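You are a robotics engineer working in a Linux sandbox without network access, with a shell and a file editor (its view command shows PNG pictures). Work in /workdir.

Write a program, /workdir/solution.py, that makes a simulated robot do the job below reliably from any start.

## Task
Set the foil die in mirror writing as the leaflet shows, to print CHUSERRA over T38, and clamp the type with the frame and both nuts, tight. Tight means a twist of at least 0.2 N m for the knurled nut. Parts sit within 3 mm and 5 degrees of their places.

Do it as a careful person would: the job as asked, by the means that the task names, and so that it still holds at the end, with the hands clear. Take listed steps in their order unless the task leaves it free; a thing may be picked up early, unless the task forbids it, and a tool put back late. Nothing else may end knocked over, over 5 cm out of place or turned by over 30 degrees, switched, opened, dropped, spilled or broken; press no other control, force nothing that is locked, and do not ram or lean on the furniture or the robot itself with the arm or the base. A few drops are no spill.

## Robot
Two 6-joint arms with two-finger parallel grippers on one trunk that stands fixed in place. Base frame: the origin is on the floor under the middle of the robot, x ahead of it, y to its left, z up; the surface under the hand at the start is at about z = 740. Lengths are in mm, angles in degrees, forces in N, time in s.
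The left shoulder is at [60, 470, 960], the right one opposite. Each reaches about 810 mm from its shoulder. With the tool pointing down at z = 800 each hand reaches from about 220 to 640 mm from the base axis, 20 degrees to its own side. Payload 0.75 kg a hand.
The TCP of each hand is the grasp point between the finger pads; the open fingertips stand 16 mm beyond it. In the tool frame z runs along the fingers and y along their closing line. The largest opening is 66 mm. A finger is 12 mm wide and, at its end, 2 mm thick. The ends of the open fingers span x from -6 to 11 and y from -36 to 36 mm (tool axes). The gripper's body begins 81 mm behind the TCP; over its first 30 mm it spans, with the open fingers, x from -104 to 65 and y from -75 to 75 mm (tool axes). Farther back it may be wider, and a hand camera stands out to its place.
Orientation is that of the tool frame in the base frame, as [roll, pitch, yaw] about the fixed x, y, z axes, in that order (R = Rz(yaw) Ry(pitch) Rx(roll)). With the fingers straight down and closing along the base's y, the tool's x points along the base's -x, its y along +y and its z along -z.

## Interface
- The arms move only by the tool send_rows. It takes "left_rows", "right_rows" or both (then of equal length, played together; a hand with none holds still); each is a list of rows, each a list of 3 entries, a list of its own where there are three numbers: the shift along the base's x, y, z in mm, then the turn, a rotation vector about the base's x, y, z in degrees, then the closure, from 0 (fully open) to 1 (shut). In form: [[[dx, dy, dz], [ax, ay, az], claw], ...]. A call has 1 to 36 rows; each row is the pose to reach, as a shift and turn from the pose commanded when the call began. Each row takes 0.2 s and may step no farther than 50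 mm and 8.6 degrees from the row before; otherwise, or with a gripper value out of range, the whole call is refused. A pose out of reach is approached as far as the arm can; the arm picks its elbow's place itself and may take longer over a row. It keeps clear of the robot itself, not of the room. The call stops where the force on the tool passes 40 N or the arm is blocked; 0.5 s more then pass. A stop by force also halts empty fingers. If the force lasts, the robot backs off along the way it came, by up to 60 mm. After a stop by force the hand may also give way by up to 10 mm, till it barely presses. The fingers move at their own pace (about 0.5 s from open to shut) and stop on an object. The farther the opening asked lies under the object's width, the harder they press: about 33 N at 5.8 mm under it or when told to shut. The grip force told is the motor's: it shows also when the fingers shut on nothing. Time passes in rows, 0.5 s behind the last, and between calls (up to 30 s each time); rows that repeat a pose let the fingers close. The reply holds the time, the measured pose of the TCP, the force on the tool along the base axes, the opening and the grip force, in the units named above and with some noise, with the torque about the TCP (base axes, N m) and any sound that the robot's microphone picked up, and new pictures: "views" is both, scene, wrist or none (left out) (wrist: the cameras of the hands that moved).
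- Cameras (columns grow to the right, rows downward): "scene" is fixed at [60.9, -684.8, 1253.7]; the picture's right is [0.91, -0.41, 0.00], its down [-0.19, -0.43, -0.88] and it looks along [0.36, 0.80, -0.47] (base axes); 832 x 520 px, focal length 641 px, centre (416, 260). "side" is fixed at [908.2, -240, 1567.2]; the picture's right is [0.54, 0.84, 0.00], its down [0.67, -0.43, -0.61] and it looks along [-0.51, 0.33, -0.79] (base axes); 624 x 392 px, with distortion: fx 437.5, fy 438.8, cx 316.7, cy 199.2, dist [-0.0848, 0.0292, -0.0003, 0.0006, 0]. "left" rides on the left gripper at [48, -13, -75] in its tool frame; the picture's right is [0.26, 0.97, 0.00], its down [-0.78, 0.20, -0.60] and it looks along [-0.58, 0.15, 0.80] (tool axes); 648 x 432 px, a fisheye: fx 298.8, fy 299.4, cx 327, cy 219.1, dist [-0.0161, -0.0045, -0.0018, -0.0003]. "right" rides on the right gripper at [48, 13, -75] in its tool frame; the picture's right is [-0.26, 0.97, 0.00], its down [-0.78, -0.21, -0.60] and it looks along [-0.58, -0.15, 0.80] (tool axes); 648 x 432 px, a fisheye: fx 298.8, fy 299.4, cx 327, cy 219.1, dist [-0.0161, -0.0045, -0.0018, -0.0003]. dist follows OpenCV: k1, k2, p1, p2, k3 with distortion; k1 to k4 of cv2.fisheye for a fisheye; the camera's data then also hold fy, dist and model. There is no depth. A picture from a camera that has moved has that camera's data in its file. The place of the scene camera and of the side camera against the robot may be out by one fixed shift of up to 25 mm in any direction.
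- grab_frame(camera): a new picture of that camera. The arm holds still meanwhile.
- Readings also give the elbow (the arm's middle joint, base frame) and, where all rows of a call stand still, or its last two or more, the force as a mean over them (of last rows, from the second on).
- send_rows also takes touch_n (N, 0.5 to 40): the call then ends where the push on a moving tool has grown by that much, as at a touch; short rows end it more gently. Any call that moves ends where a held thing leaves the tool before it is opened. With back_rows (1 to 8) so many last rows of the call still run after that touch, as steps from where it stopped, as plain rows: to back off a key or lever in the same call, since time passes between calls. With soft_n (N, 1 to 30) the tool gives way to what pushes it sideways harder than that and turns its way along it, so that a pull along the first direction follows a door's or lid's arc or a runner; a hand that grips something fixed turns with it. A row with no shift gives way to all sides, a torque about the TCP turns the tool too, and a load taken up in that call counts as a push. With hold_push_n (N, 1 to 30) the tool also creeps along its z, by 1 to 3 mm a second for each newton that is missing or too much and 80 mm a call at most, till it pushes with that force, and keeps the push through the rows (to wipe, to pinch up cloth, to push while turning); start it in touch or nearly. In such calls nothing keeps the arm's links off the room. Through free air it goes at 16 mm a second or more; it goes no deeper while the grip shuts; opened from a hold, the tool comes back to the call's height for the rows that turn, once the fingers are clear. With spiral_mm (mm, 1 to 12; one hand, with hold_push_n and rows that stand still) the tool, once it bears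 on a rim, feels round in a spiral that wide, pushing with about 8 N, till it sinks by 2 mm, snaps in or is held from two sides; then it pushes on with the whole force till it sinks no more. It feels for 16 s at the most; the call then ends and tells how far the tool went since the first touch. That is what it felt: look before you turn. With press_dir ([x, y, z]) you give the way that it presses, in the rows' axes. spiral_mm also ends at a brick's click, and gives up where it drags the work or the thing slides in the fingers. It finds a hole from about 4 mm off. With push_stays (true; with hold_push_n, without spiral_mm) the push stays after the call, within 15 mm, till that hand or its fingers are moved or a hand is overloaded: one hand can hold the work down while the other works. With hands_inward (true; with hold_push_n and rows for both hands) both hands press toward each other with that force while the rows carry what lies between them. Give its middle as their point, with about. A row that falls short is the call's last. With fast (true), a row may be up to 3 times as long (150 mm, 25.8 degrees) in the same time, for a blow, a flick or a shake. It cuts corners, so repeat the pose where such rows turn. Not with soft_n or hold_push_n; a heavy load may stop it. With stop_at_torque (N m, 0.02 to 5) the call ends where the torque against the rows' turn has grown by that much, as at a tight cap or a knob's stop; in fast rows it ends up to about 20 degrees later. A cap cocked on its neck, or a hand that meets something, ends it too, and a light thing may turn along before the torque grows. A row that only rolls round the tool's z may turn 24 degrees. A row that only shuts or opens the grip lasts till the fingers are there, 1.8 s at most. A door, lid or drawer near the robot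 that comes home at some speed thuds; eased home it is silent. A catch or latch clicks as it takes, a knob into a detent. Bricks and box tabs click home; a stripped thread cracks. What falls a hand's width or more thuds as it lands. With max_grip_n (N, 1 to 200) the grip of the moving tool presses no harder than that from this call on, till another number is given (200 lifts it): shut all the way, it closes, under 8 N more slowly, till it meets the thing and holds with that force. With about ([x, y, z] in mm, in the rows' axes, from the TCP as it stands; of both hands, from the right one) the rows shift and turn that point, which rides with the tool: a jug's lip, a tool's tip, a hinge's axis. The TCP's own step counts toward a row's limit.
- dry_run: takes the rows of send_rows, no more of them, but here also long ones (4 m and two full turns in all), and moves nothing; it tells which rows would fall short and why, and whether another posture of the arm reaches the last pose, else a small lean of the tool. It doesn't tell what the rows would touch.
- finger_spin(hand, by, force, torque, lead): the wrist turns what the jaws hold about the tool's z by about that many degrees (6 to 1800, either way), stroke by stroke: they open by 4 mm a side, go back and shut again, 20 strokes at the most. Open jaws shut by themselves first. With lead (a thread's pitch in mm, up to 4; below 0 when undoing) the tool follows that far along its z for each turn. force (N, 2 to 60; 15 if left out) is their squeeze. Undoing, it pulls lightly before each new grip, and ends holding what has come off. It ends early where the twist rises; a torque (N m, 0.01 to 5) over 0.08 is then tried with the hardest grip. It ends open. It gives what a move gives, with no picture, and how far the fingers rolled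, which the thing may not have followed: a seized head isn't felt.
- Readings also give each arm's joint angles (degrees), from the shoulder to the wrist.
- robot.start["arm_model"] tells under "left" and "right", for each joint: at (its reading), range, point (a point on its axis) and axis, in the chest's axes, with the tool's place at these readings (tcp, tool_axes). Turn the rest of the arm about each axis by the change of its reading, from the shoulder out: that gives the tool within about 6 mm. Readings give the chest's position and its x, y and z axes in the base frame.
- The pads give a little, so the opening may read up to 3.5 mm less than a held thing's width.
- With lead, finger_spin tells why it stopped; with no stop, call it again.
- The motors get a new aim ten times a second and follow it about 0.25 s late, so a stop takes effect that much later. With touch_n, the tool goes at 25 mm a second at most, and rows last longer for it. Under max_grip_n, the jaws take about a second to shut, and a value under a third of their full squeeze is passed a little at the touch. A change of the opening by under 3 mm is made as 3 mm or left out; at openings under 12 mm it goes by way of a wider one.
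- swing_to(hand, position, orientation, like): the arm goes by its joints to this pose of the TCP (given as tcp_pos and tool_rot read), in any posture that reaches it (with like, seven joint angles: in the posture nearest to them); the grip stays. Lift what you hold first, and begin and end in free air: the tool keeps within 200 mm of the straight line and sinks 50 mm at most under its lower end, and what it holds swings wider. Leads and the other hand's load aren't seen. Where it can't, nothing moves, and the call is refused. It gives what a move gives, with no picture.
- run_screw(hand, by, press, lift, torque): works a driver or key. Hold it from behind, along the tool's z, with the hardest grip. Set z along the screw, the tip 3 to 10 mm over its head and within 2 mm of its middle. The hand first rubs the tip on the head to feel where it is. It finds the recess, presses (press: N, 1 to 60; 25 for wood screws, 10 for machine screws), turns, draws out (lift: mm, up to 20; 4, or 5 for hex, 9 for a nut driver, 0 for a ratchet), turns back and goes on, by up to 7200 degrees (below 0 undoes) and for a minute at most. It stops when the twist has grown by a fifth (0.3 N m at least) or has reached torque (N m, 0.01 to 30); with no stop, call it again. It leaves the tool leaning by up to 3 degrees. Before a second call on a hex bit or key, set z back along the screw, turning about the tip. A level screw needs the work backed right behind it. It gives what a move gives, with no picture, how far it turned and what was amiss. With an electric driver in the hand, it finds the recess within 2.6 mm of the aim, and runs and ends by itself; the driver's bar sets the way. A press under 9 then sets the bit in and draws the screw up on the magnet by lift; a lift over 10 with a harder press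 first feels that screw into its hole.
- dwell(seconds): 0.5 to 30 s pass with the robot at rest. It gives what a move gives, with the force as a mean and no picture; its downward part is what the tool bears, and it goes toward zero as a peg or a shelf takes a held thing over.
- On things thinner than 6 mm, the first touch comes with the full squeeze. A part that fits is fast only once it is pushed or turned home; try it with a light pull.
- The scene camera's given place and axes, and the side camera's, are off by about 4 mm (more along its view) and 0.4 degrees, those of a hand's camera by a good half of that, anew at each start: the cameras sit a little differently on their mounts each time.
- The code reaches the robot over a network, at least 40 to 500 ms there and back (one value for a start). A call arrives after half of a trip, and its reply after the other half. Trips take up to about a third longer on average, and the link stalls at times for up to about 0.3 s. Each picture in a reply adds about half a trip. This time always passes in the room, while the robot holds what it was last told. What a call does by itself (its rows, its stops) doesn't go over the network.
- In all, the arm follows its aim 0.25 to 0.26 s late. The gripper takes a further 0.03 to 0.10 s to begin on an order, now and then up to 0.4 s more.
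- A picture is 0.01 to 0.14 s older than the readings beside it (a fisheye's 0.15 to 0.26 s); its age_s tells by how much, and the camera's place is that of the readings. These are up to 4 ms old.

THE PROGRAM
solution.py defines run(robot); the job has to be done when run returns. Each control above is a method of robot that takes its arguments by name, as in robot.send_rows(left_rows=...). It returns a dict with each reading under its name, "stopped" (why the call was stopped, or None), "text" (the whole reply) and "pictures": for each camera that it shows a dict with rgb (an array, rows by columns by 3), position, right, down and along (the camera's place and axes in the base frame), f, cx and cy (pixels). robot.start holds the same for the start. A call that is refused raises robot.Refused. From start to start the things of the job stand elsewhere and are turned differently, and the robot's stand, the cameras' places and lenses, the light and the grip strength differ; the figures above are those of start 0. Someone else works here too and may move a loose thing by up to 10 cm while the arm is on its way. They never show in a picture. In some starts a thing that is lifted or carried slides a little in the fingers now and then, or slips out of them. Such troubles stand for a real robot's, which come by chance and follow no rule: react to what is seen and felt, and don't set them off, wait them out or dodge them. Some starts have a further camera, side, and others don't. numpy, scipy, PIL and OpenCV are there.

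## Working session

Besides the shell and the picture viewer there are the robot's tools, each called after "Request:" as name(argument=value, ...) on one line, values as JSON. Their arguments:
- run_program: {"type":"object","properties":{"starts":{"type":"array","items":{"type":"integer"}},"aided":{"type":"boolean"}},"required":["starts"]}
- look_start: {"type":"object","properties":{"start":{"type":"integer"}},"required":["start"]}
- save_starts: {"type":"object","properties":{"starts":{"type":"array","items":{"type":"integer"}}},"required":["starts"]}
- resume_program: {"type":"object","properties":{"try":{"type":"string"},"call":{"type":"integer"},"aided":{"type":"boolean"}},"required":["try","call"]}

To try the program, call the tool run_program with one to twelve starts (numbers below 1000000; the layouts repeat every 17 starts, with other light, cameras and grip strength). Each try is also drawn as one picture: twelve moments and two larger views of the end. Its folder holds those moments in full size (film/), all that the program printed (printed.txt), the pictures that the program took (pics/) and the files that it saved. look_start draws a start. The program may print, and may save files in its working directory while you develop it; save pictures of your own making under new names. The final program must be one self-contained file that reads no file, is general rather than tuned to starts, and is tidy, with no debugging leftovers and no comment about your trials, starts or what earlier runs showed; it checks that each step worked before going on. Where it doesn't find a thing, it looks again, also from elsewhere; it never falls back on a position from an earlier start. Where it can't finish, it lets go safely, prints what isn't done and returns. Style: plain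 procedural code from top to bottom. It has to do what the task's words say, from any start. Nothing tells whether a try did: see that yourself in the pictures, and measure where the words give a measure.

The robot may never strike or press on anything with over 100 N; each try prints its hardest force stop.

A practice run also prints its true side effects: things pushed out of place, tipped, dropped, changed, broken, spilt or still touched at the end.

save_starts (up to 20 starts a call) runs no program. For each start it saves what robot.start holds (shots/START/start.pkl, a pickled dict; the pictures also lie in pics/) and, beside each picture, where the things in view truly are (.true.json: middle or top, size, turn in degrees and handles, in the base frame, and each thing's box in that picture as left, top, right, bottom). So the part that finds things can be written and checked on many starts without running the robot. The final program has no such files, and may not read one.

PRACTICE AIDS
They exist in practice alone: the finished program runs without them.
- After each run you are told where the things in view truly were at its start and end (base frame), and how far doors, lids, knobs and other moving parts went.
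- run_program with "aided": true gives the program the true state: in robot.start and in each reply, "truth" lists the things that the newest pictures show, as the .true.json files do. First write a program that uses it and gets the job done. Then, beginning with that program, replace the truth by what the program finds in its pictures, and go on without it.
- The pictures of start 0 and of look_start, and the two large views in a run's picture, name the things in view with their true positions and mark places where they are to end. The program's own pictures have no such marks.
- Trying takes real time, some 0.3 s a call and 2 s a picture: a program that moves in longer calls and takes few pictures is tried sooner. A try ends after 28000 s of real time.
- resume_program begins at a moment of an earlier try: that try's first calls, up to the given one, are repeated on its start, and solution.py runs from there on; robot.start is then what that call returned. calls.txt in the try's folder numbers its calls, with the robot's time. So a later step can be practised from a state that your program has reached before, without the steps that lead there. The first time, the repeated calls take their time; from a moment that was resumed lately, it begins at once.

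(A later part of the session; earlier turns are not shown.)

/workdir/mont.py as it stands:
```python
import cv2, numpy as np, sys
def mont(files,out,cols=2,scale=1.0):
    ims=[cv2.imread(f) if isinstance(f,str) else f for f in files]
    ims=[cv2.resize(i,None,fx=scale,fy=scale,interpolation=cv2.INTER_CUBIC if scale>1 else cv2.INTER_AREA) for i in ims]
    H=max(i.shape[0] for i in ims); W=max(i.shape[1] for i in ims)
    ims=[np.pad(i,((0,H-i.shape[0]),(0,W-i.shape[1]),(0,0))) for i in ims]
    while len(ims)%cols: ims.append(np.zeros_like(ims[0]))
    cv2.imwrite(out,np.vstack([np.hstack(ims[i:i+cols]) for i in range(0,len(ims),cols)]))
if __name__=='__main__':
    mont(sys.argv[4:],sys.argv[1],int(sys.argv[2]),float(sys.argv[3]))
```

```bash
cd /workdir && cat p/82_seat.py p/84_clamp.py p/90_job.py; cat build.sh; cat exp/traces.py; ls exp
```

```text
# ---------------------------------------------------------------- setting the type

ROLL = 7.0  # a type goes in leaning by this much, so that one edge of its foot finds the pocket's wall


def rolled(seat, along, inside, height):
    """A leaning type's pose in the holder, by its low edge: along the row, inside the wall and above the rim."""
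    return (seat.pose @ shift(along, seat.wall * (12.6 - inside), HOLDER_TOP - POCKET_FLOOR + height)
            @ turn(X, -seat.wall * ROLL) @ shift(0, -seat.wall * 12, 0))


def type_seats():
    """The places of the types in the holder. Mirror writing runs against the holder's x."""
    seats = []
    for text, row in (("CHUSERRA", ROW_Y), ("T38", -ROW_Y)):
        edge = sum(WIDTHS[glyph] + 0.6 for glyph in text) / 2
        for index, glyph in enumerate(text):
            seat = Record(kind="type", name="type " + glyph, glyph=glyph, width=16, tilt=30, put=seat_type,
                          pose=shift(edge - 0.3 - WIDTHS[glyph] / 2, row, POCKET_FLOOR), wall=1 if S.holder.pose[0, 1] < 0 else -1,
                          snug=min(0.4 + 0.6 * index, 1.3), last=index == len(text) - 1)
            seat.ways = np.array([[rolled(seat, -5, 2, 0), seat.pose]])
            seats.append(seat)
            edge -= WIDTHS[glyph] + 0.6
    return seats


def in_holder(arm):
    """The load's pose in the holder's frame."""
    return inverse(S.holder.pose) @ tool_pose(arm) @ arm.hold


def tool_for(arm, pose):
    """The tool pose that gives the load a pose in the holder's frame."""
    return S.holder.pose @ pose @ inverse(arm.hold)


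def aim_at(arm, pose):
    """Takes the load over a pose in the holder, and looks how both lie."""
    view = look(arm, overlook(arm, tool_for(arm, pose)))
    see_load(arm, view)
    see_holder(view, (S.holder.pose @ pose)[:3, 3])


def seat_type(arm, seat):
    """Dips the held type's low edge into the pocket, draws it to the wall, rights it and slides it up to its neighbour.

    The last type of a row has no room to slide in the pocket, so it slides up just above the rim.
    """
    thing, along_row = arm.load, S.holder.pose[:3, 0]
    aim_at(arm, rolled(seat, -9, 2.2, 0))
    land(arm, tool_for(arm, rolled(seat, -9, 2.2, 26)), 0.8)
    entry = seat.snug if seat.last else -9
    move(arm, tool_for(arm, rolled(seat, -9, 2.2, 3)), pace=3)
    if seat.last:
        land(arm, tool_for(arm, rolled(seat, entry, 2.2, 3)), 0.9, along_row, 0)
    move(arm, *(tool_for(arm, rolled(seat, entry, inside, height)) for inside, height in ((2.2, -5), (-2.5, -5), (-2, -8))), pace=1.5)
    move(arm, tool_for(arm, seat.pose @ shift(entry, 0, -1.5)), pace=1.5)
    if in_holder(arm)[2, 3] > POCKET_FLOOR + 3:
        move(arm, tool_for(arm, rolled(seat, -9, 2.2, 26)))
        return False
    for beyond in () if seat.last else (1.2, 2.5, 4):
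        move(arm, tool_for(arm, seat.pose @ shift(entry, 0, 1)), tool_for(arm, seat.pose @ shift(seat.snug + beyond, 0, 1)), pace=1.5)
        if in_holder(arm)[0, 3] > seat.pose[0, 3] + seat.snug - 1.6:
            break
    thing.pose, thing.seat = S.holder.pose @ shift(in_holder(arm)[0, 3], *seat.pose[1:3, 3]), seat
    check_types(let_go(arm, 26), [thing])
    return True


def check_types(view, things):
    """Measures where seated types stand. One that does not stand in its pocket counts as loose again."""
    see_holder(view, place(things[0]))
    for thing in things:
        score, _, _, pose = match_face(thing, [view], [thing.glyph])
        x, y, _ = (inverse(S.holder.pose @ thing.seat.pose) @ pose)[:3, 3]
        if score > 0.7 and abs(y) < 1.8 and abs(x) < 6:
            thing.pose = S.holder.pose @ thing.seat.pose @ shift(x, 0, 0)
        else:
            thing.seat = None
            find_again(thing)


# ---------------------------------------------------------------- clamping

FRAME_SEAT = POCKET_FLOOR + FOOT_HEIGHT
NUT_SEAT = FRAME_SEAT + 8
THREAD_START = STUD_TOP - 4


def clamp_seats():
    """The places of the frame and of the two nuts, these at the top of their threads."""
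    frame = shift(0, 0, FRAME_SEAT)
    seats = [Record(kind="frame", name="the frame", glyph=None, width=60, tilt=20, put=seat_frame, pose=frame, ways=frame[None, None])]
    for x in (STUD_X, -STUD_X):
        nut = shift(x, 0, THREAD_START)
        seats.append(Record(kind="nut", name="a nut", glyph=None, width=25, tilt=10, put=seat_nut, pose=nut,
                            ways=nut @ turn(Z, np.arange(0, 360, 30))[:, None]))
    return seats


def feel_in(arm):
    """Lets the hand feel round for the hole and push the load home."""
    S.reply = S.robot.send_rows(**{arm.name + "_rows": [[[0, 0, 0], [0, 0, 0], arm.closure]] * 2},
                                hold_push_n=5, spiral_mm=3, press_dir=[0, 0, -1])
    restart(arm)
    arm.astray = True


def put_over_studs(arm, pose):
    """Lowers the load over the studs to a pose in the holder. Tells whether it got there; if not, it is lifted again."""
    over = placed(pose, np.r_[pose[:2, 3], STUD_TOP + 7])
    land(arm, tool_for(arm, over), 0.9)
    move(arm, tool_for(arm, shift(0, 0, -14) @ over), pace=1.5)
    if in_holder(arm)[2, 3] > STUD_TOP - 2.5:
        feel_in(arm)
    else:
        move(arm, tool_for(arm, shift(0, 0, -2) @ pose), pace=2)
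    if in_holder(arm)[2, 3] < pose[2, 3] + 1.8 and holding(arm):
        return True
    move(arm, tool_for(arm, shift(0, 0, 25) @ over))
    return False


def seat_frame(arm, seat):
    frame = arm.load
    aim_at(arm, shift(0, 45, 0) @ seat.pose)
    if not put_over_studs(arm, seat.pose):
        return False
    frame.pose, frame.seat = S.holder.pose @ seat.pose, seat
    view = let_go(arm, WIDEST)
    return True


def seat_nut(arm, seat):
    nut = arm.load
    ways = seat.ways[:, 0]
    pose = ways[effort(arm, tool_for(arm, ways), 25 + PLAY, room_without(nut)).argmin()]
    aim_at(arm, pose)
    if not put_over_studs(arm, pose):
        return False
    nut.pose, nut.seat = S.holder.pose @ seat.pose, seat
    view = let_go(arm, 25 + PLAY)
    return True


# ---------------------------------------------------------------- the job

def advance(thing, seat):
    """Moves a thing once: into its seat if it can, else to a better place; or first clears a neighbour out of its way."""
    plan = plan_move(thing, seat if lean(thing.pose) < 45 else None)
    for neighbour in [] if plan else sorted(near(thing, 70), key=lambda other: norm(place(other) - place(thing))):
        if not plan and neighbour.kind != "holder" and not neighbour.seat and neighbour.glyph not in SPARES:
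            thing, plan = neighbour, plan_move(neighbour, None)
    if not plan:
        raise Unfinished("a part cannot be gripped")
    if pick(thing, plan):
        if not plan.seat:
            put_down(plan.arm, plan)
        elif not any(seat.put(plan.arm, seat) for _ in range(4)):
            raise Mishap("the part does not go in")


def fill(seat):
    """One step towards having the right part in a seat. Tells whether it is there."""
    if any(thing.seat is seat for thing in S.things):
        return True
    spot = (S.holder.pose @ seat.pose)[:3, 3]
    matching = [thing for thing in loose(seat.kind) if thing.glyph == seat.glyph]
    unread = [thing for thing in loose("type") if not thing.glyph and seat.kind == "type"]
    if matching:
        advance(min(matching, key=lambda thing: norm(place(thing) - spot)), seat)
    elif any(not thing.examined for thing in unread):
        examine(place(next(thing for thing in unread if not thing.examined)))
    elif any(not standing(thing) for thing in unread):
        advance(next(thing for thing in unread if not standing(thing)), None)
    elif not search(spot):
        forget(*unread)
    return False


def persist(what, step, *arguments):
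    """Repeats a step until it tells that all is done, getting over mishaps on the way."""
    troubled = False
    for _ in range(24):
        try:
            if troubled:
                recover()
                troubled = False
            if step(*arguments):
                return
        except Mishap:
            troubled = True
    raise Unfinished(what)


def do_job():
    views = get_bearings()
    find_plates(views)
    clear_up(views)
    if stud_reach(S.holder.pose) > REACH - 8:
        persist("bringing the holder within reach", bring_holder_nearer, holder_target())
    for seat in type_seats():
        persist("setting " + seat.name, fill, seat)


def run(robot):
    S.robot, S.reply, S.things, S.reserved = robot, robot.start, [], []
    S.arms = [Record(name=name, side=side, shoulder=np.array([60.0, 470 * side, 960]), error=np.zeros(9), bias=np.zeros((2, 6)),
                     direction=np.ones(6), closure=0.0, mat_colour=(0, 0), load=None, parked=True, astray=False)
              for name, side in (("left", 1), ("right", -1))]
    try:
        do_job()
    except (Unfinished, Mishap, robot.Refused) as trouble:
        print("Not done:", trouble)
    for arm in S.arms:
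        park(arm)
# build.sh [dev tail extra] ; no args -> clean build
cat p/*.py > solution.py
if [ -n "$1" ]; then python3 - "$@" <<'PY'
import sys
t=open('exp/spy.py').read().replace("exec(open('/workdir/exp/traces.py').read()) if 0 else None\n","").replace('TRACES\n',open('exp/traces.py').read()+''.join(open(f).read() for f in sys.argv[1:] if f!='dev'))
open('solution.py','a').write(t)
PY
fi
python3 -c "import ast;ast.parse(open('solution.py').read())"
for n in ('examine','search','find_again','put_down','seat_type','drag','recover','advance','find_plates'): trace(n,True)
trace('find_bodies',post=lambda r,*a:desc(a[0][-3:])+desc(r))
trace('plan_move',post=lambda r,*a:desc(r))
trace('still_there',post=lambda r,t,v:f'{r} {desc(v)} {desc(t)}')
trace('pick',post=lambda r,t,p:f'{r} width {opening(p.arm)}')
trace('land',post=lambda r,arm,pose,*a:f'miss {tool_pose(arm)[:3,3]-pose[:3,3]}')
trace('see_load',post=lambda r,arm,v:f'{desc(v)} {desc(arm.load)} hold {arm.hold[:3,3]}')
trace('see_holder',post=lambda r,v,s:f'{desc(v)} {desc(S.holder)}')
trace('check_types',post=lambda r,v,ts:' '.join(f'{t.glyph} {(inverse(S.holder.pose@t.seat.pose)@t.pose)[0,3]:.1f}' if t.seat else t.glyph+' LOOSE' for t in ts))
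trace('in_holder',post=lambda r,*a:desc(r))
trace('holder_target',post=lambda r:f'{desc(r)} yaw {heading(r):.0f} from {desc(S.holder)} mat {desc(S.mat.pose)} {heading(S.mat.pose):.1f}')
c1.py
common.py
e1.py
e2.py
e3.py
e4.py
e5.py
e6.py
e7.py
spy.py
traces.py
x_f1.py
x_f2.py
x_n1.py
x_n2.py
x_n3.py
x_n4.py
x_n5.py
x_res.py
x_types.py
```

```bash
cd /workdir && cat exp/spy.py; for f in x_res x_n3 x_n4 x_n5; do echo "#### $f"; cat exp/$f.py; done; cat sub.py tt.sh tr.sh d2.py
```

```text
# ================================================================ DEV TAIL
import pickle, time, traceback
np.set_printoptions(precision=1, suppress=True, linewidth=200)
import types as _t; Record.__module__='types'; _t.Record=Record
class Unp(pickle.Unpickler):
    def find_class(s,m,n): return Record if n in('Record','SimpleNamespace') else super().find_class(m,n)
LOG=[]; TR=open('trace.txt','w'); NPIC=[0]; TRUTH={}; DEPTH=[0]; VIEWS=[]
def say(*a): print('%4d %4.0f'%(len(LOG),S.reply['clock']),'  '*DEPTH[0],*a,file=TR,flush=True)
class Spy:
    def __init__(s,r): s.r=r
    def __getattr__(s,k):
        f=getattr(s.r,k)
        if not callable(f) or k=='Refused': return f
        def g(**kw):
            r=f(**kw)
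            LOG.append((k,kw,{a:b for a,b in r.items() if a!='pictures'}))
            if r.get('truth'): TRUTH['now']=r['truth']
            if r['stopped']: say('STOPPED',r['stopped'])
            if 'out of reach' in r['text']: say('SHORT',[l for l in r['text'].split('\n') if 'out of reach' in l])
            return r
        return g
NAMES={'three':'3','eight':'8','six':'6'}
def tname(t):
    n=t['name']
    return NAMES.get(n.split()[1],n.split()[1].upper()) if n.endswith(' type') else n.split()[-1]
def cen(y): return y.pose[:3,3]+y.pose[:3,2]*dict(type=14,nut=5,holder=20,frame=4)[y.kind]
def desc(x,cmp=True):
    if isinstance(x,Record):
        if hasattr(x,'shape'):
            s=f"<{x.glyph or x.kind} {cen(x)} yaw {heading(x.pose):.1f} lean {lean(x.pose):.0f}"
            T=[t for t in TRUTH.get('now',[]) if (t['name'].endswith(' type') if x.kind=='type' else tname(t)==x.kind)]
            t=min(T,key=lambda t:norm(cen(x)-t['centre']),default=None)
            if cmp and t and norm(cen(x)-t['centre'])<25: s+=f" |{tname(t)} d{cen(x)-t['centre']} yaw {t['yaw']:.0f} tilt {t['tilt']}"
            return s+'>'
        if hasattr(x,'shoulder'): return x.name
        if hasattr(x,'twist'): return f"plan({x.arm.name} w{x.width} j{x.jaws} th{180-lean(x.grip):.0f} tw{norm(difference(x.twist,np.eye(4))[:3]):.0f} {'SEAT' if x.seat else 'put'})"
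        if hasattr(x,'ways'): return 'seat '+x.name
        if hasattr(x,'rgb'): return f'v{x.n}'
    if isinstance(x,np.ndarray): return str(x[:3,3]) if x.shape==(4,4) else str(x) if x.size<7 else '..'
    if isinstance(x,list): return '['+' '.join(desc(y) for y in x)+']'
    if callable(x): return 'f'
    return f'{x:.2f}' if isinstance(x,float) else str(x)
def trace(name,pre=False,post=None):
    f=globals()[name]
    def g(*a,**k):
        if pre: say(name,*map(desc,a)); DEPTH[0]+=1
        t0=time.time()
        try: r=f(*a,**k)
        except Exception as e: say(name,'raises',repr(e)); raise
        finally: DEPTH[0]-=pre
        if post: say(name,'->',post(r,*a),'(%.0fs)'%(time.time()-t0) if not pre and time.time()-t0>2 else '')
        return r
    globals()[name]=g
_nv=new_view
def new_view(arm,margin=3):
    v=_nv(arm,margin); v.n=len(VIEWS); cv2.imwrite(f'v{v.n}.png',v.rgb[...,::-1],[cv2.IMWRITE_PNG_COMPRESSION,1])
    VIEWS.append(dict(arm=arm.name,q=v.q,opening=v.opening,pose=v.pose,focal=v.focal,centre=v.centre,lens=v.lens,mount=arm.mount,colour=arm.mat_colour,truth=TRUTH.get('now'),call=len(LOG),
        things=[(t.kind,t.glyph,t.pose,bool(t.seat),t is arm.load) for t in S.things],hold=getattr(arm,'hold',None)))
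    return v
def snap(tag):
    keep=Record(things=S.things,arms=S.arms,mat=S.mat,errors=S.errors,holder=S.holder)
    puts=[(t.seat,t.seat.put) for t in S.things if t.seat]
    for s,_ in puts: s.put=None
    pickle.dump(keep,open(f'state_{tag}.pkl','wb')); say('SNAP',tag)
    for s,p in puts: s.put=p
exec(open('/workdir/exp/traces.py').read()) if 0 else None
TRACES
_run=run
def run(robot):
    if robot.start.get('truth'): TRUTH['now']=robot.start['truth']
    try: _run(Spy(robot))
    except Exception: print(traceback.format_exc()[-1200:])
    finally:
        pickle.dump((LOG,VIEWS,S.mat.pose,[(a.error,a.mount,a.bias) for a in S.arms]),open('log.pkl','wb'))
#### x_res
def load_state(f):
    keep=Unp(open(f,'rb')).load(); S.things,S.arms,S.mat,S.errors,S.holder=keep.things,keep.arms,keep.mat,keep.errors,keep.holder
def tru(name):
    return [(t['centre'],t['yaw'],t['tilt']) for t in TRUTH.get('now',[]) if name in t['name']]
def rel(p):
    return np.r_[p[:3,3], difference(p,np.eye(4))[:3]]
np.set_printoptions(precision=2)
#### x_n3
def setup_turn(nut,z,xo=0):
        yaws=np.arange(0,360,7.5); base=S.holder.pose@shift(nut.seat.pose[0,3],0,NUT_SEAT+6.5)
        tools=base@turn(Z,yaws[:,None]-np.arange(0,91,22.5))@DOWN@shift(0,0,-14)
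        cost=np.array([effort(a,tools,33,room_without(nut)).mean(1) for a in S.arms])
        i,j=np.unravel_index(cost.argmin(),cost.shape); arm=S.arms[i]; set_jaws(arm,33)
        view=look(arm,overlook(arm,tools[j,0])); see_holder(view,place(nut))
        tool=S.holder.pose@shift(nut.seat.pose[0,3],0,NUT_SEAT+z)@turn(Z,yaws[j])@DOWN@shift(-xo,0,-14)
        land(arm,shift(0,0,16)@tool,0.9); move(arm,tool,pace=3)
        q=read_joints(arm); arm.farthest=q; arm.direction=np.zeros(6)
        return arm,q
def where(arm): return (inverse(S.holder.pose)@tool_pose(arm)@shift(0,0,14))[:3,3]
#### x_n4
def do_job():
    load_state('/workdir/runs/018_start5/state_nuts.pkl')
    nut=of_kind('nut')[0]
    for rnd in range(3):
        arm,q=setup_turn(nut,7.5)
        for k in range(8):
            w=set_jaws(arm,0)
            follow(arm,q+np.outer(np.arange(1,13)/12,[0,0,0,0,0,-90*arm.side]))
            set_jaws(arm,33)
            follow(arm,q+np.outer(1-np.arange(1,13)/12,[0,0,0,0,0,-90*arm.side]))
        let_go(arm,35); say(tru('nut'),tru('frame'),tru('holder'))
    snap('low')
    arm,q=setup_turn(nut,5.5)
    for k in range(2):
        set_jaws(arm,0)
        for a in range(4,91,4):
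            follow(arm,(q+[0,0,0,0,0,-a*arm.side])[None],views='wrist' if k else 'none')
            say(k,a,'lag %.1f'%(arm.aim-read_joints(arm))[5],opening(arm),S.reply[arm.name+'_finger_force'],S.reply[arm.name+'_wrist_torque'][2],where(arm),tru('nut')[0][1] if k else '',tru('frame')[0][1:] if k else '')
        set_jaws(arm,33)
        follow(arm,q+np.outer(1-np.arange(1,13)/12,[0,0,0,0,0,-90*arm.side]))
    let_go(arm,35); say(tru('nut'),tru('frame'),tru('holder'))
#### x_n5
def do_job():
    load_state('/workdir/runs/020_start5/state_low.pkl')
    nut=of_kind('nut')[0]
    arm,q=setup_turn(nut,5.5); set_jaws(arm,0); follow(arm,q+np.outer(np.arange(1,13)/12,[0,0,0,0,0,-90*arm.side])); let_go(arm,35)
    for z,xo in ((6.5,0),(6.5,0),(4.2,0),(4.2,1.3),(6.5,1.3),(6.5,2.5),(4.2,2.5),(4.2,-1),(8,1.3)):
        arm,q=setup_turn(nut,z,xo); w=set_jaws(arm,0); p0=where(arm); out=[]
        for a in range(4,91,4):
            follow(arm,(q+[0,0,0,0,0,-a*arm.side])[None])
            tq=-np.dot(S.reply[arm.name+'_wrist_torque'],forward(arm,read_joints(arm))[:3,2])
            out.append('%.2f/%.1f'%(tq,opening(arm)))
            if norm((where(arm)-p0)[:2])>2.5 or tq>0.6: break
        let_go(arm,35); say(z,xo,w,p0,' '.join(out),tru('nut')[0],tru('holder')[0])
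def sub(f,*pairs):
    import glob
    f=glob.glob(f'/workdir/p/{f}*.py')[0] if '/' not in f else f; s=open(f).read()
    for a,b in zip(pairs[::2],pairs[1::2]):
        assert s.count(a)==1,(f,s.count(a),a); s=s.replace(a,b)
    open(f,'w').write(s)
cat runs/$1*/trace.txt | sed -E 's/ +/ /g; s/\[ /[/g; s/ \]/]/g; s/\.0,/,/g' | grep -v "land ->\|find_bodies -> .*\[\]$" | cut -c1-${2:-200}
# tr.sh run from to [width]: condensed trace
grep -vE "find_bodies -> \[v[0-9]*\]\[\]|land ->|in_holder|find_plates \[" runs/$1/trace.txt | sed -E 's/ +/ /g; s/\[ /[/g; s/ \]/]/g' | awk -v a=$2 -v b=$3 '$1>=a && $1<=b' | cut -c1-${4:-150}
from dev import *
class Lazy(dict):
    def __missing__(s,n): s[n]=mkview(n); return s[n]
def mkview(n,margin=3):
    d=R.V[n]; arm=S.arms[d['arm']=='right']; arm.mat_colour=R.V[n]['colour']
    P=forward(arm,d['q']); rgb=np.ascontiguousarray(cv2.imread(f'{R.dir}/v{n}.png')[...,::-1])
    S.reply={'pictures':{arm.name:dict(rgb=rgb,f=d['focal'][0],fy=d['focal'][1],cx=d['centre'][0],cy=d['centre'][1],dist=d['lens'])},arm.name+'_tcp_pos':P[:3,3],arm.name+'_tool_rot':Rotation.from_matrix(P[:3,:3]).as_euler('xyz',degrees=True),arm.name+'_grip_width':d['opening']}
    v=new_view(arm,margin); v.n=n; v.truth=d['truth']; return v
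R=Record()
def openrun(d):
    R.dir=d if '/' in d else 'runs/'+d; R.LOG,R.V,mat,A=pickle.load(open(R.dir+'/log.pkl','rb')); mkarms()
    for arm,a in zip(S.arms,A): arm.error,arm.mount,arm.bias=a; arm.load=None; arm.direction=np.ones(6)
    S.mat=Record(kind='mat',shape=MAT_SHAPE,pose=mat); S.reserved=[]; S.things=[]; R.v=Lazy(); return R.v
def world(n):
    S.things=[]
    for kind,g,pose,seat,held in R.V[n]['things']:
        t=Record(kind=kind,glyph=g,pose=pose,seat=seat or None,examined=False,tipped=15<lean(pose)<60,shape=TYPE_SHAPES[g] if kind=='type' else dict(nut=NUT_SHAPE,holder=HOLDER_SHAPE,frame=FRAME_SHAPE)[kind]); S.things.append(t)
        if held: arm=S.arms[R.V[n]['arm']=='right']; arm.load=t; arm.hold=R.V[n]['hold']
        if kind=='holder': S.holder=t
def crop(v,p,im=None,r=60,sc=3):
    im=bgr(v) if im is None else im; k=im.shape[1]/648; c=(project(v,np.array(p,float))*k).astype(int); r=int(r*k)
    im=cv2.copyMakeBorder(im,r,r,r,r,cv2.BORDER_CONSTANT); c=np.clip(c,0,[648*k-1,432*k-1]).astype(int)
    return cv2.resize(im[c[1]:c[1]+2*r,c[0]:c[0]+2*r],None,fx=sc/k,fy=sc/k,interpolation=cv2.INTER_CUBIC)
def grey(a): return cv2.cvtColor(np.uint8(np.clip(a*127+127,0,255)),cv2.COLOR_GRAY2BGR)
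def ds(x): return f"<{x.glyph or x.kind} {place(x)} yaw {heading(x.pose):.0f} lean {lean(x.pose):.0f}>" if x else 'None'
```

View /workdir/start0/pics/000_scene.png

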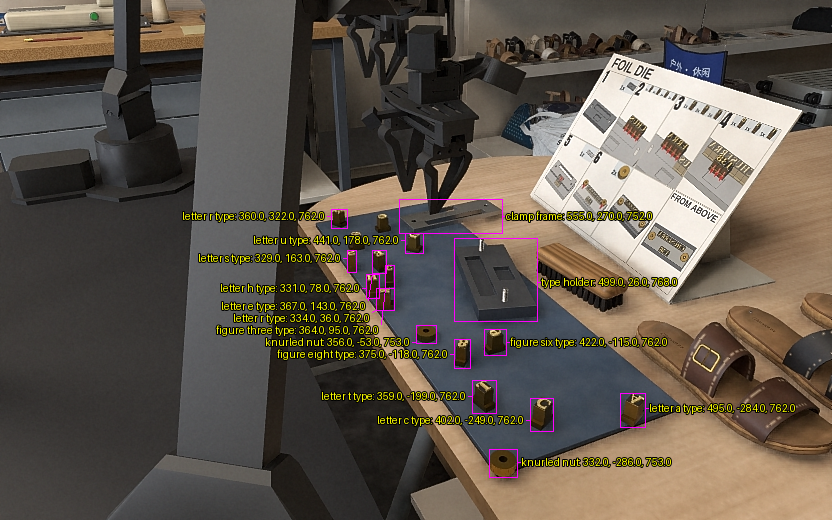

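```bash
cd /workdir && ls runs | tr '\n' ' '; echo; for r in runs/014* runs/015*; do echo $r $(grep -h check_types $r/trace.txt | awk '{print $5,$6}' | tr '\n' ';'); done; cut -c1-330 runs/021_start5/trace.txt | grep -v "see_holder\|land" | head -20; ls runs/015_start5 | grep -v "^v[0-9]" 
```

```text
002_start2 003_start0 004_start0 004_start13 004_start8 005_start13 006_start13 007_start13 008_start13 009_start13 010_start13 011_start1 011_start2 012_start1 012_start2 013_start0 013_start11 013_start12 013_start14 013_start15 013_start3 013_start4 013_start5 013_start6 013_start7 013_start8 013_start9 014_start0 014_start13 015_start1 015_start11 015_start13 015_start14 015_start2 015_start3 015_start5 015_start7 016_start5 017_start5 018_start5 019_start5 020_start5 021_start5 
runs/014_start0 C 0.2;H -1.2;U -0.1;S 1.5;E 1.3;R -0.7;R 1.3;A 2.4;T -1.9;3 -0.4;8 1.5;
runs/014_start13 C -0.2;H 0.8;
runs/015_start1 C -0.0;H 0.5;U 1.1;S 1.9;E 2.5;R 0.9;R 2.1;
runs/015_start11
runs/015_start13 C -1.7;H 0.8;U 0.1;
runs/015_start14 C -0.0;H -0.4;U 0.3;S 0.4;E 0.6;R 1.0;R 1.9;
runs/015_start2
runs/015_start3
runs/015_start5 C -0.0;H -0.0;U 0.8;S 1.2;E -0.3;R 1.4;R 1.7;A 2.1;T 0.0;3 -0.1;8 1.7;
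runs/015_start7
  37 1966  6.5 0 23.3 [75.61  0.16 35.58] 0.08/23.3 0.15/23.3 0.11/23.3 0.06/23.3 0.11/23.3 0.15/23.3 0.12/23.3 0.19/23.3 0.15/23.3 0.22/23.3 0.26/23.3 0.27/23.3 0.30/23.4 0.30/23.4 0.31/23.6 0.28/23.9 0.26/24.0 ([390.0, 15.0, 781.0], 86.0, 0) ([413.0, 86.0, 768.0], -108.0, 0)
  53 1997  6.5 0 23.9 [74.8  -0.17 34.23] 0.07/23.3 0.15/23.2 0.30/23.3 0.36/23.5 0.34/23.9 0.34/24.2 0.32/24.4 0.27/24.5 ([390.0, 15.0, 781.0], 82.0, 0) ([413.0, 86.0, 768.0], -108.0, 0)
  70 2026  4.2 0 24.6 [74.46 -0.07 30.98] 0.08/24.3 -0.08/23.5 0.22/23.2 0.27/23.2 0.43/23.4 0.44/23.6 0.36/23.9 0.35/24.2 0.30/24.4 0.24/24.6 ([390.0, 15.0, 781.0], 74.0, 0) ([413.0, 86.0, 768.0], -108.0, 0)
  92 2074  4.2 1.3 25.0 [74.47  0.03 33.42] 0.17/24.9 0.11/24.6 -0.06/24.0 0.05/23.4 0.20/23.2 0.34/23.2 0.37/23.5 0.39/23.8 0.29/24.1 0.29/24.4 ([390.0, 15.0, 781.0], 70.0, 0) ([413.0, 86.0, 768.0], -108.0, 0)
 112 2107  6.5 1.3 25.0 [73.68  0.03 33.88] 0.23/25.0 0.17/24.9 0.06/24.6 0.04/24.3 -0.06/23.6 0.12/23.3 0.30/23.3 0.36/23.5 0.40/23.6 0.39/24.1 0.31/24.5 0.29/24.8 0.26/24.8 ([390.0, 15.0, 781.0], 64.0, 0) ([413.0, 86.0, 768.0], -108.0, 0)
 130 2150  6.5 2.5 24.8 [72.03 -0.48 35.99] 0.29/24.9 0.23/25.0 0.15/25.0 0.20/24.8 0.12/24.5 0.03/24.1 ([390.0, 15.0, 781.0], 63.0, 0) ([413.0, 86.0, 768.0], -108.0, 0)
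 149 2194  4.2 2.5 24.8 [73.2  -0.46 34.58] 0.29/24.8 0.23/25.0 0.17/25.0 0.15/24.9 0.14/24.6 0.07/24.2 -0.00/23.6 ([389.0, 15.0, 781.0], 62.0, 0) ([413.0, 86.0, 768.0], -108.0, 0)
 159 2214  4.2 -1 24.2 [76.34 -0.04 34.43] 0.28/24.4 0.30/24.6 -0.02/24.0 ([389.0, 15.0, 781.0], 60.0, 0) ([413.0, 86.0, 768.0], -108.0, 0)
 182 2258  8 1.3 24.3 [74.54 -0.2  37.22] 0.29/24.5 0.25/24.8 0.23/24.8 0.20/24.8 0.19/24.8 -0.04/24.3 0.06/23.6 0.05/23.3 0.18/23.1 0.30/23.2 0.27/23.5 0.34/23.8 0.25/24.0 ([389.0, 15.0, 781.0], 56.0, 0) ([413.0, 86.0, 768.0], -108.0, 0)
calls.txt
film
film.png
log.pkl
pics
printed.txt
solution.py
state_types.pkl
trace.txt
```

```bash
cd /workdir && cat dev.py | head -60; cat tsv.py; grep -v "see_holder\|land" runs/020_start5/trace.txt | cut -c1-120 | head -50
```

```text
import glob,pickle,sys,time,json,os
import mont
exec(compile(''.join(open(f).read() for f in sorted(glob.glob('p/*.py'))),'solution','exec'))
np.set_printoptions(precision=2,suppress=True,linewidth=170)
DATA={int(f.split('start')[1].split('/')[0]):f for f in sorted(glob.glob('runs/01[23]_start*/log.pkl'))}
def mkarms():
    S.arms=[Record(name=n,side=s,shoulder=np.array([60,470*s,960.]),error=np.zeros(9),trim=np.zeros(6),direction=np.zeros(6),closure=0.,aim=np.zeros(6)) for n,s in(('left',1),('right',-1))]
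def load(st):
    start,LOG=pickle.load(open(DATA[st],'rb')); mkarms(); S.reply=start; V=[]; T={}
    for arm in S.arms:
        arm.mount=inverse(tool_pose(arm))@given_pose(start['pictures'][arm.name]); arm.mat_colour=(0,0); V.append(new_view(arm,10)); V[-1].phase=0; V[-1].truth=start['truth']
    parks=0
    for k,kw,b,r in LOG:
        S.reply=r
        for arm in S.arms:
            if arm.name in r.get('pictures',{}): V.append(new_view(arm,10)); V[-1].phase=1 if parks<2 else 2 if parks<4 else 3; V[-1].truth=r['truth']
            if k=='send_rows' and arm.name+'_rows' in kw and 'views' not in kw and norm(np.array(r[arm.name+'_tcp_pos'])-[300,330*arm.side,960])<8: parks+=1
    return V
def truths(V):
    T={}
    for v in V:
        for t in v.truth: T[(t['name'],tuple(t['centre']))]=t
    return list(T.values())
def bgr(v): return np.ascontiguousarray(v.rgb[...,::-1])
NAMES={'three':'3','eight':'8','six':'6'}
def tthing(t):
    n=t['name']; c=t['centre']; P=shift(c[0],c[1],t['foot_top_z'][0])@turn(Z,t['yaw'])
    if n=='type board': return Record(kind='mat',shape=MAT_SHAPE,pose=shift(c[0],c[1],MAT)@turn(Z,t['yaw']+90),t=t,glyph=None)
    if n=='type holder': return Record(kind='holder',shape=HOLDER_SHAPE,pose=P,t=t,glyph=None)
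    if n=='clamp frame': return Record(kind='frame',shape=FRAME_SHAPE,pose=P,t=t,glyph=None)
    if n=='knurled nut': return Record(kind='nut',shape=NUT_SHAPE,pose=P,t=t,glyph=None)
    if n.endswith(' type'):
        g=n.split()[1]; g=NAMES.get(g,g.upper()); return Record(kind='type',glyph=g,shape=TYPE_SHAPES[g],pose=P,t=t)
def tthings(v): return [x for x in map(tthing,v.truth) if x]
def overlay(v,things,sc=2,col=(0,255,0),im=None,allpts=False):
    if im is None: im=cv2.resize(bgr(v),None,fx=sc,fy=sc,interpolation=cv2.INTER_CUBIC)
    for th in things:
        P,o,_,w=edge_misses(v,th,[x for x in things if x is not th],3)
        for p,ww in zip(project(v,P),w): cv2.circle(im,tuple(np.round(((p+.5)*sc-.5)*8).astype(int)),6,col if ww>.3 else (0,0,255),-1,cv2.LINE_AA,3)
    return im
def setup(st,fine=True):
    V=load(st); C=sorted([v for v in V if v.phase<3],key=lambda v:v.arm.name); S.things=[]
    for arm in S.arms: fit_mount(arm,[v for v in C if v.arm is arm])
    for v in V: v.pose=true_pose(v.arm,v.q)@v.arm.mount; v.clear=clear_of_fingers(v,4)
    S.mat=Record(shape=MAT_SHAPE,pose=find_mat_roughly(V[:4]),kind='mat'); calibrate_roughly(C)
    if fine: calibrate(C,[S.mat])
    for v in V: v.pose=true_pose(v.arm,v.q)@v.arm.mount
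    return V,C
def camerr(st,V):
    K,A=pickle.load(open(f'v/cam{st}.pkl','rb')); G=S.mat.pose@inverse([a[1] for a in A if a[0]['name']=='type board'][0])
    return G,np.array([difference(true_pose(v.arm,v.q)@shift(0,0,40),G@k[2]@inverse(v.arm.mount)@shift(0,0,40)) for v,k in zip(V,K) if k[3]>.6 and k[6]==3])
# offline: redo calibration + finding on the survey of a dev run
from d2 import *
def survey_of(run):
    v=openrun(run); n=next((i for i,d in enumerate(R.V) if d['things']),len(R.V))
    n=min(n,28); V=[mkview(i,4) for i in range(n)]
    for a in S.arms: a.plain_mount=a.mount; a.error=np.zeros(9)
    V=sorted(V,key=lambda x:-x.arm.side)
    for x,p in zip(V,cameras(V)): x.pose=p
    T={}
    for x in V:
        for t in x.truth: T[(t['name'],tuple(t['centre']))]=t
    return V,list(T.values())
if __name__=='__main__':
  for run in sys.argv[1:]:
    V,T=survey_of(run); S.things=[]; t0=time.time()
    tm=[t for t in T if t['name']=='type board'][0]
    S.mat.pose=shift(tm['centre'][0]+4,tm['centre'][1]-6,MAT)
    calibrate_roughly(V); calibrate(V)
    out=[run,'mat',S.mat.pose[:2,3]-tm['centre'][:2],'|err| %.1f'%norm(S.errors)]
    for k,sh,nm in (('holder',HOLDER_SHAPE,'type holder'),('frame',FRAME_SHAPE,'clamp frame')):
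        p=Record(kind=k,shape=sh,glyph=None,seat=None,pose=np.eye(4)); ok=find_plate(V,p); t=[t for t in T if t['name']==nm][0]
        if ok: S.things.append(p)
        out+=[k,ok,p.pose[:2,3]-t['centre'][:2],'%.0f'%((heading(p.pose)-t['yaw']+180)%360-180),'%.2f'%refit(p,views_of(V,place(p),4),LEVEL)]
    calibrate(V); out+=['then']+['%.2f'%refit(p,views_of(V,place(p),4),LEVEL) for p in S.things]+[S.mat.pose[:2,3]-tm['centre'][:2]]
    print(*out,'%.0fs'%(time.time()-t0),flush=True)
  40 1694  [([392.0, 15.0, 787.0], -126.0, 0), ([436.0, 158.0, 789.0], -114.0, 0)] [([414.0, 86.0, 773.0], -107.0, 0)] [
  78 1787  [([390.0, 15.0, 784.0], -127.0, 0), ([436.0, 158.0, 789.0], -114.0, 0)] [([413.0, 86.0, 773.0], -108.0, 0)] [
 119 1889  [([390.0, 15.0, 782.0], -127.0, 0), ([436.0, 157.0, 789.0], -114.0, 0)] [([413.0, 86.0, 773.0], -108.0, 0)] [
 119 1889  SNAP low
 126 1905  0 4 lag -0.5 23.3 23.4 0.11 [75.84 -0.07 35.78]  
 127 1906  0 8 lag -0.2 23.3 23.3 0.03 [75.78 -0.19 35.88]  
 128 1907  0 12 lag -0.1 23.3 22.8 0.01 [75.81 -0.31 35.88]  
 129 1908  0 16 lag -0.2 23.3 22.9 0.05 [75.83 -0.39 35.78]  
 130 1910  0 20 lag -0.5 23.3 22.8 0.05 [75.73 -0.42 35.78]  
 131 1911  0 24 lag -0.3 23.3 23.4 0.04 [75.76 -0.53 35.68]  
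 132 1912  0 28 lag -0.4 23.3 22.8 0.07 [75.76 -0.62 35.68]  
 133 1913  0 32 lag -0.1 23.3 22.9 0.02 [75.71 -0.77 35.69]  
 134 1914  0 36 lag -0.1 23.3 23.0 0.06 [75.63 -0.82 35.69]  
 135 1916  0 40 lag -0.5 23.3 23.1 0.11 [75.62 -0.8  35.69]  
 136 1917  0 44 lag -0.7 23.3 22.8 0.12 [75.58 -0.78 35.68]  
 137 1918  0 48 lag -0.4 23.3 23.3 0.02 [75.56 -1.02 35.69]  
 138 1919  0 52 lag -0.6 23.3 23.1 0.11 [75.47 -1.06 35.69]  
 139 1920  0 56 lag -0.4 23.3 23.1 0.04 [75.39 -1.21 35.7 ]  
 140 1921  0 60 lag -0.4 23.3 22.8 0.1 [75.38 -1.2  35.69]  
 141 1923  0 64 lag -0.5 23.3 23.1 0.06 [75.36 -1.19 35.69]  
 142 1924  0 68 lag -0.2 23.3 22.9 0.05 [74.87 -1.27 35.89]  
 143 1925  0 72 lag -0.4 23.3 23.8 0.07 [74.87 -1.28 35.89]  
 144 1926  0 76 lag -0.6 23.3 23.0 0.12 [74.82 -1.08 35.79]  
 145 1927  0 80 lag -0.4 23.3 23.1 0.05 [74.76 -1.31 35.79]  
 146 1928  0 84 lag -0.5 23.3 23.0 0.1 [74.63 -1.24 35.79]  
 147 1930  0 88 lag -0.2 23.3 22.6 0.11 [74.63 -1.26 35.8 ]  
 151 1937  1 4 lag -0.5 23.4 22.7 0.14 [75.21 -0.3  37.79] 140.0 (-108.0, 1)
 152 1938  1 8 lag -0.5 23.4 23.0 0.09 [75.21 -0.32 37.79] 136.0 (-108.0, 1)
 153 1940  1 12 lag -0.8 23.4 22.9 0.15 [75.2  -0.4  37.78] 132.0 (-108.0, 1)
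 154 1941  1 16 lag -0.6 23.4 23.0 0.09 [75.23 -0.51 37.79] 128.0 (-108.0, 1)
 155 1942  1 20 lag -0.6 23.3 22.5 0.04 [75.25 -0.52 37.79] 124.0 (-108.0, 1)
 156 1944  1 24 lag -0.8 23.3 23.3 0.18 [75.24 -0.51 37.69] 120.0 (-108.0, 1)
 157 1945  1 28 lag -0.5 23.3 22.6 0.12 [75.28 -0.61 37.79] 116.0 (-108.0, 1)
 158 1946  1 32 lag -0.7 23.3 22.9 0.21 [75.24 -0.5  37.69] 112.0 (-108.0, 1)
 159 1948  1 36 lag -0.8 23.3 23.2 0.15 [75.18 -0.66 37.69] 108.0 (-108.0, 1)
 160 1949  1 40 lag -1.0 23.3 22.9 0.21 [75.28 -0.59 37.58] 104.0 (-108.0, 1)
 161 1950  1 44 lag -0.8 23.3 23.4 0.22 [75.22 -0.72 37.59] 100.0 (-108.0, 1)
 162 1951  1 48 lag -1.2 23.3 23.2 0.25 [75.17 -0.62 37.58] 97.0 (-108.0, 1)
 163 1953  1 52 lag -1.7 23.3 22.5 0.32 [75.17 -0.63 37.59] 93.0 (-108.0, 1)
 164 1954  1 56 lag -1.7 23.3 22.6 0.34 [75.21 -0.74 37.49] 89.0 (-108.0, 1)
 165 1955  1 60 lag -1.6 23.4 23.0 0.33 [75.11 -0.77 37.49] 86.0 (-108.0, 1)
 166 1957  1 64 lag -1.5 23.6 23.1 0.33 [75.42 -1.09 37.59] 84.0 (-108.0, 1)
 167 1958  1 68 lag -1.4 23.8 23.3 0.33 [75.75 -1.44 37.5 ] 83.0 (-108.0, 1)
 168 1959  1 72 lag -1.3 24.0 23.4 0.34 [75.76 -2.17 37.6 ] 83.0 (-108.0, 1)
 169 1961  1 76 lag -1.2 24.0 22.6 0.33 [75.94 -2.79 37.51] 82.0 (-108.0, 1)
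 170 1962  1 80 lag -0.1 23.5 23.0 0.06 [75.41 -4.17 37.33] 82.0 (-108.0, 1)
 171 1963  1 84 lag -0.4 22.8 23.3 0.12 [75.06 -4.85 37.34] 82.0 (-108.0, 1)
 172 1964  1 88 lag -1.2 22.4 23.4 0.24 [74.89 -5.44 37.54] 81.0 (-108.0, 1)
 176 1974  [([390.0, 15.0, 781.0], 81.0, 0), ([436.0, 157.0, 789.0], -115.0, 0)] [([413.0, 85.0, 773.0], -108.0, 1)] [([
```

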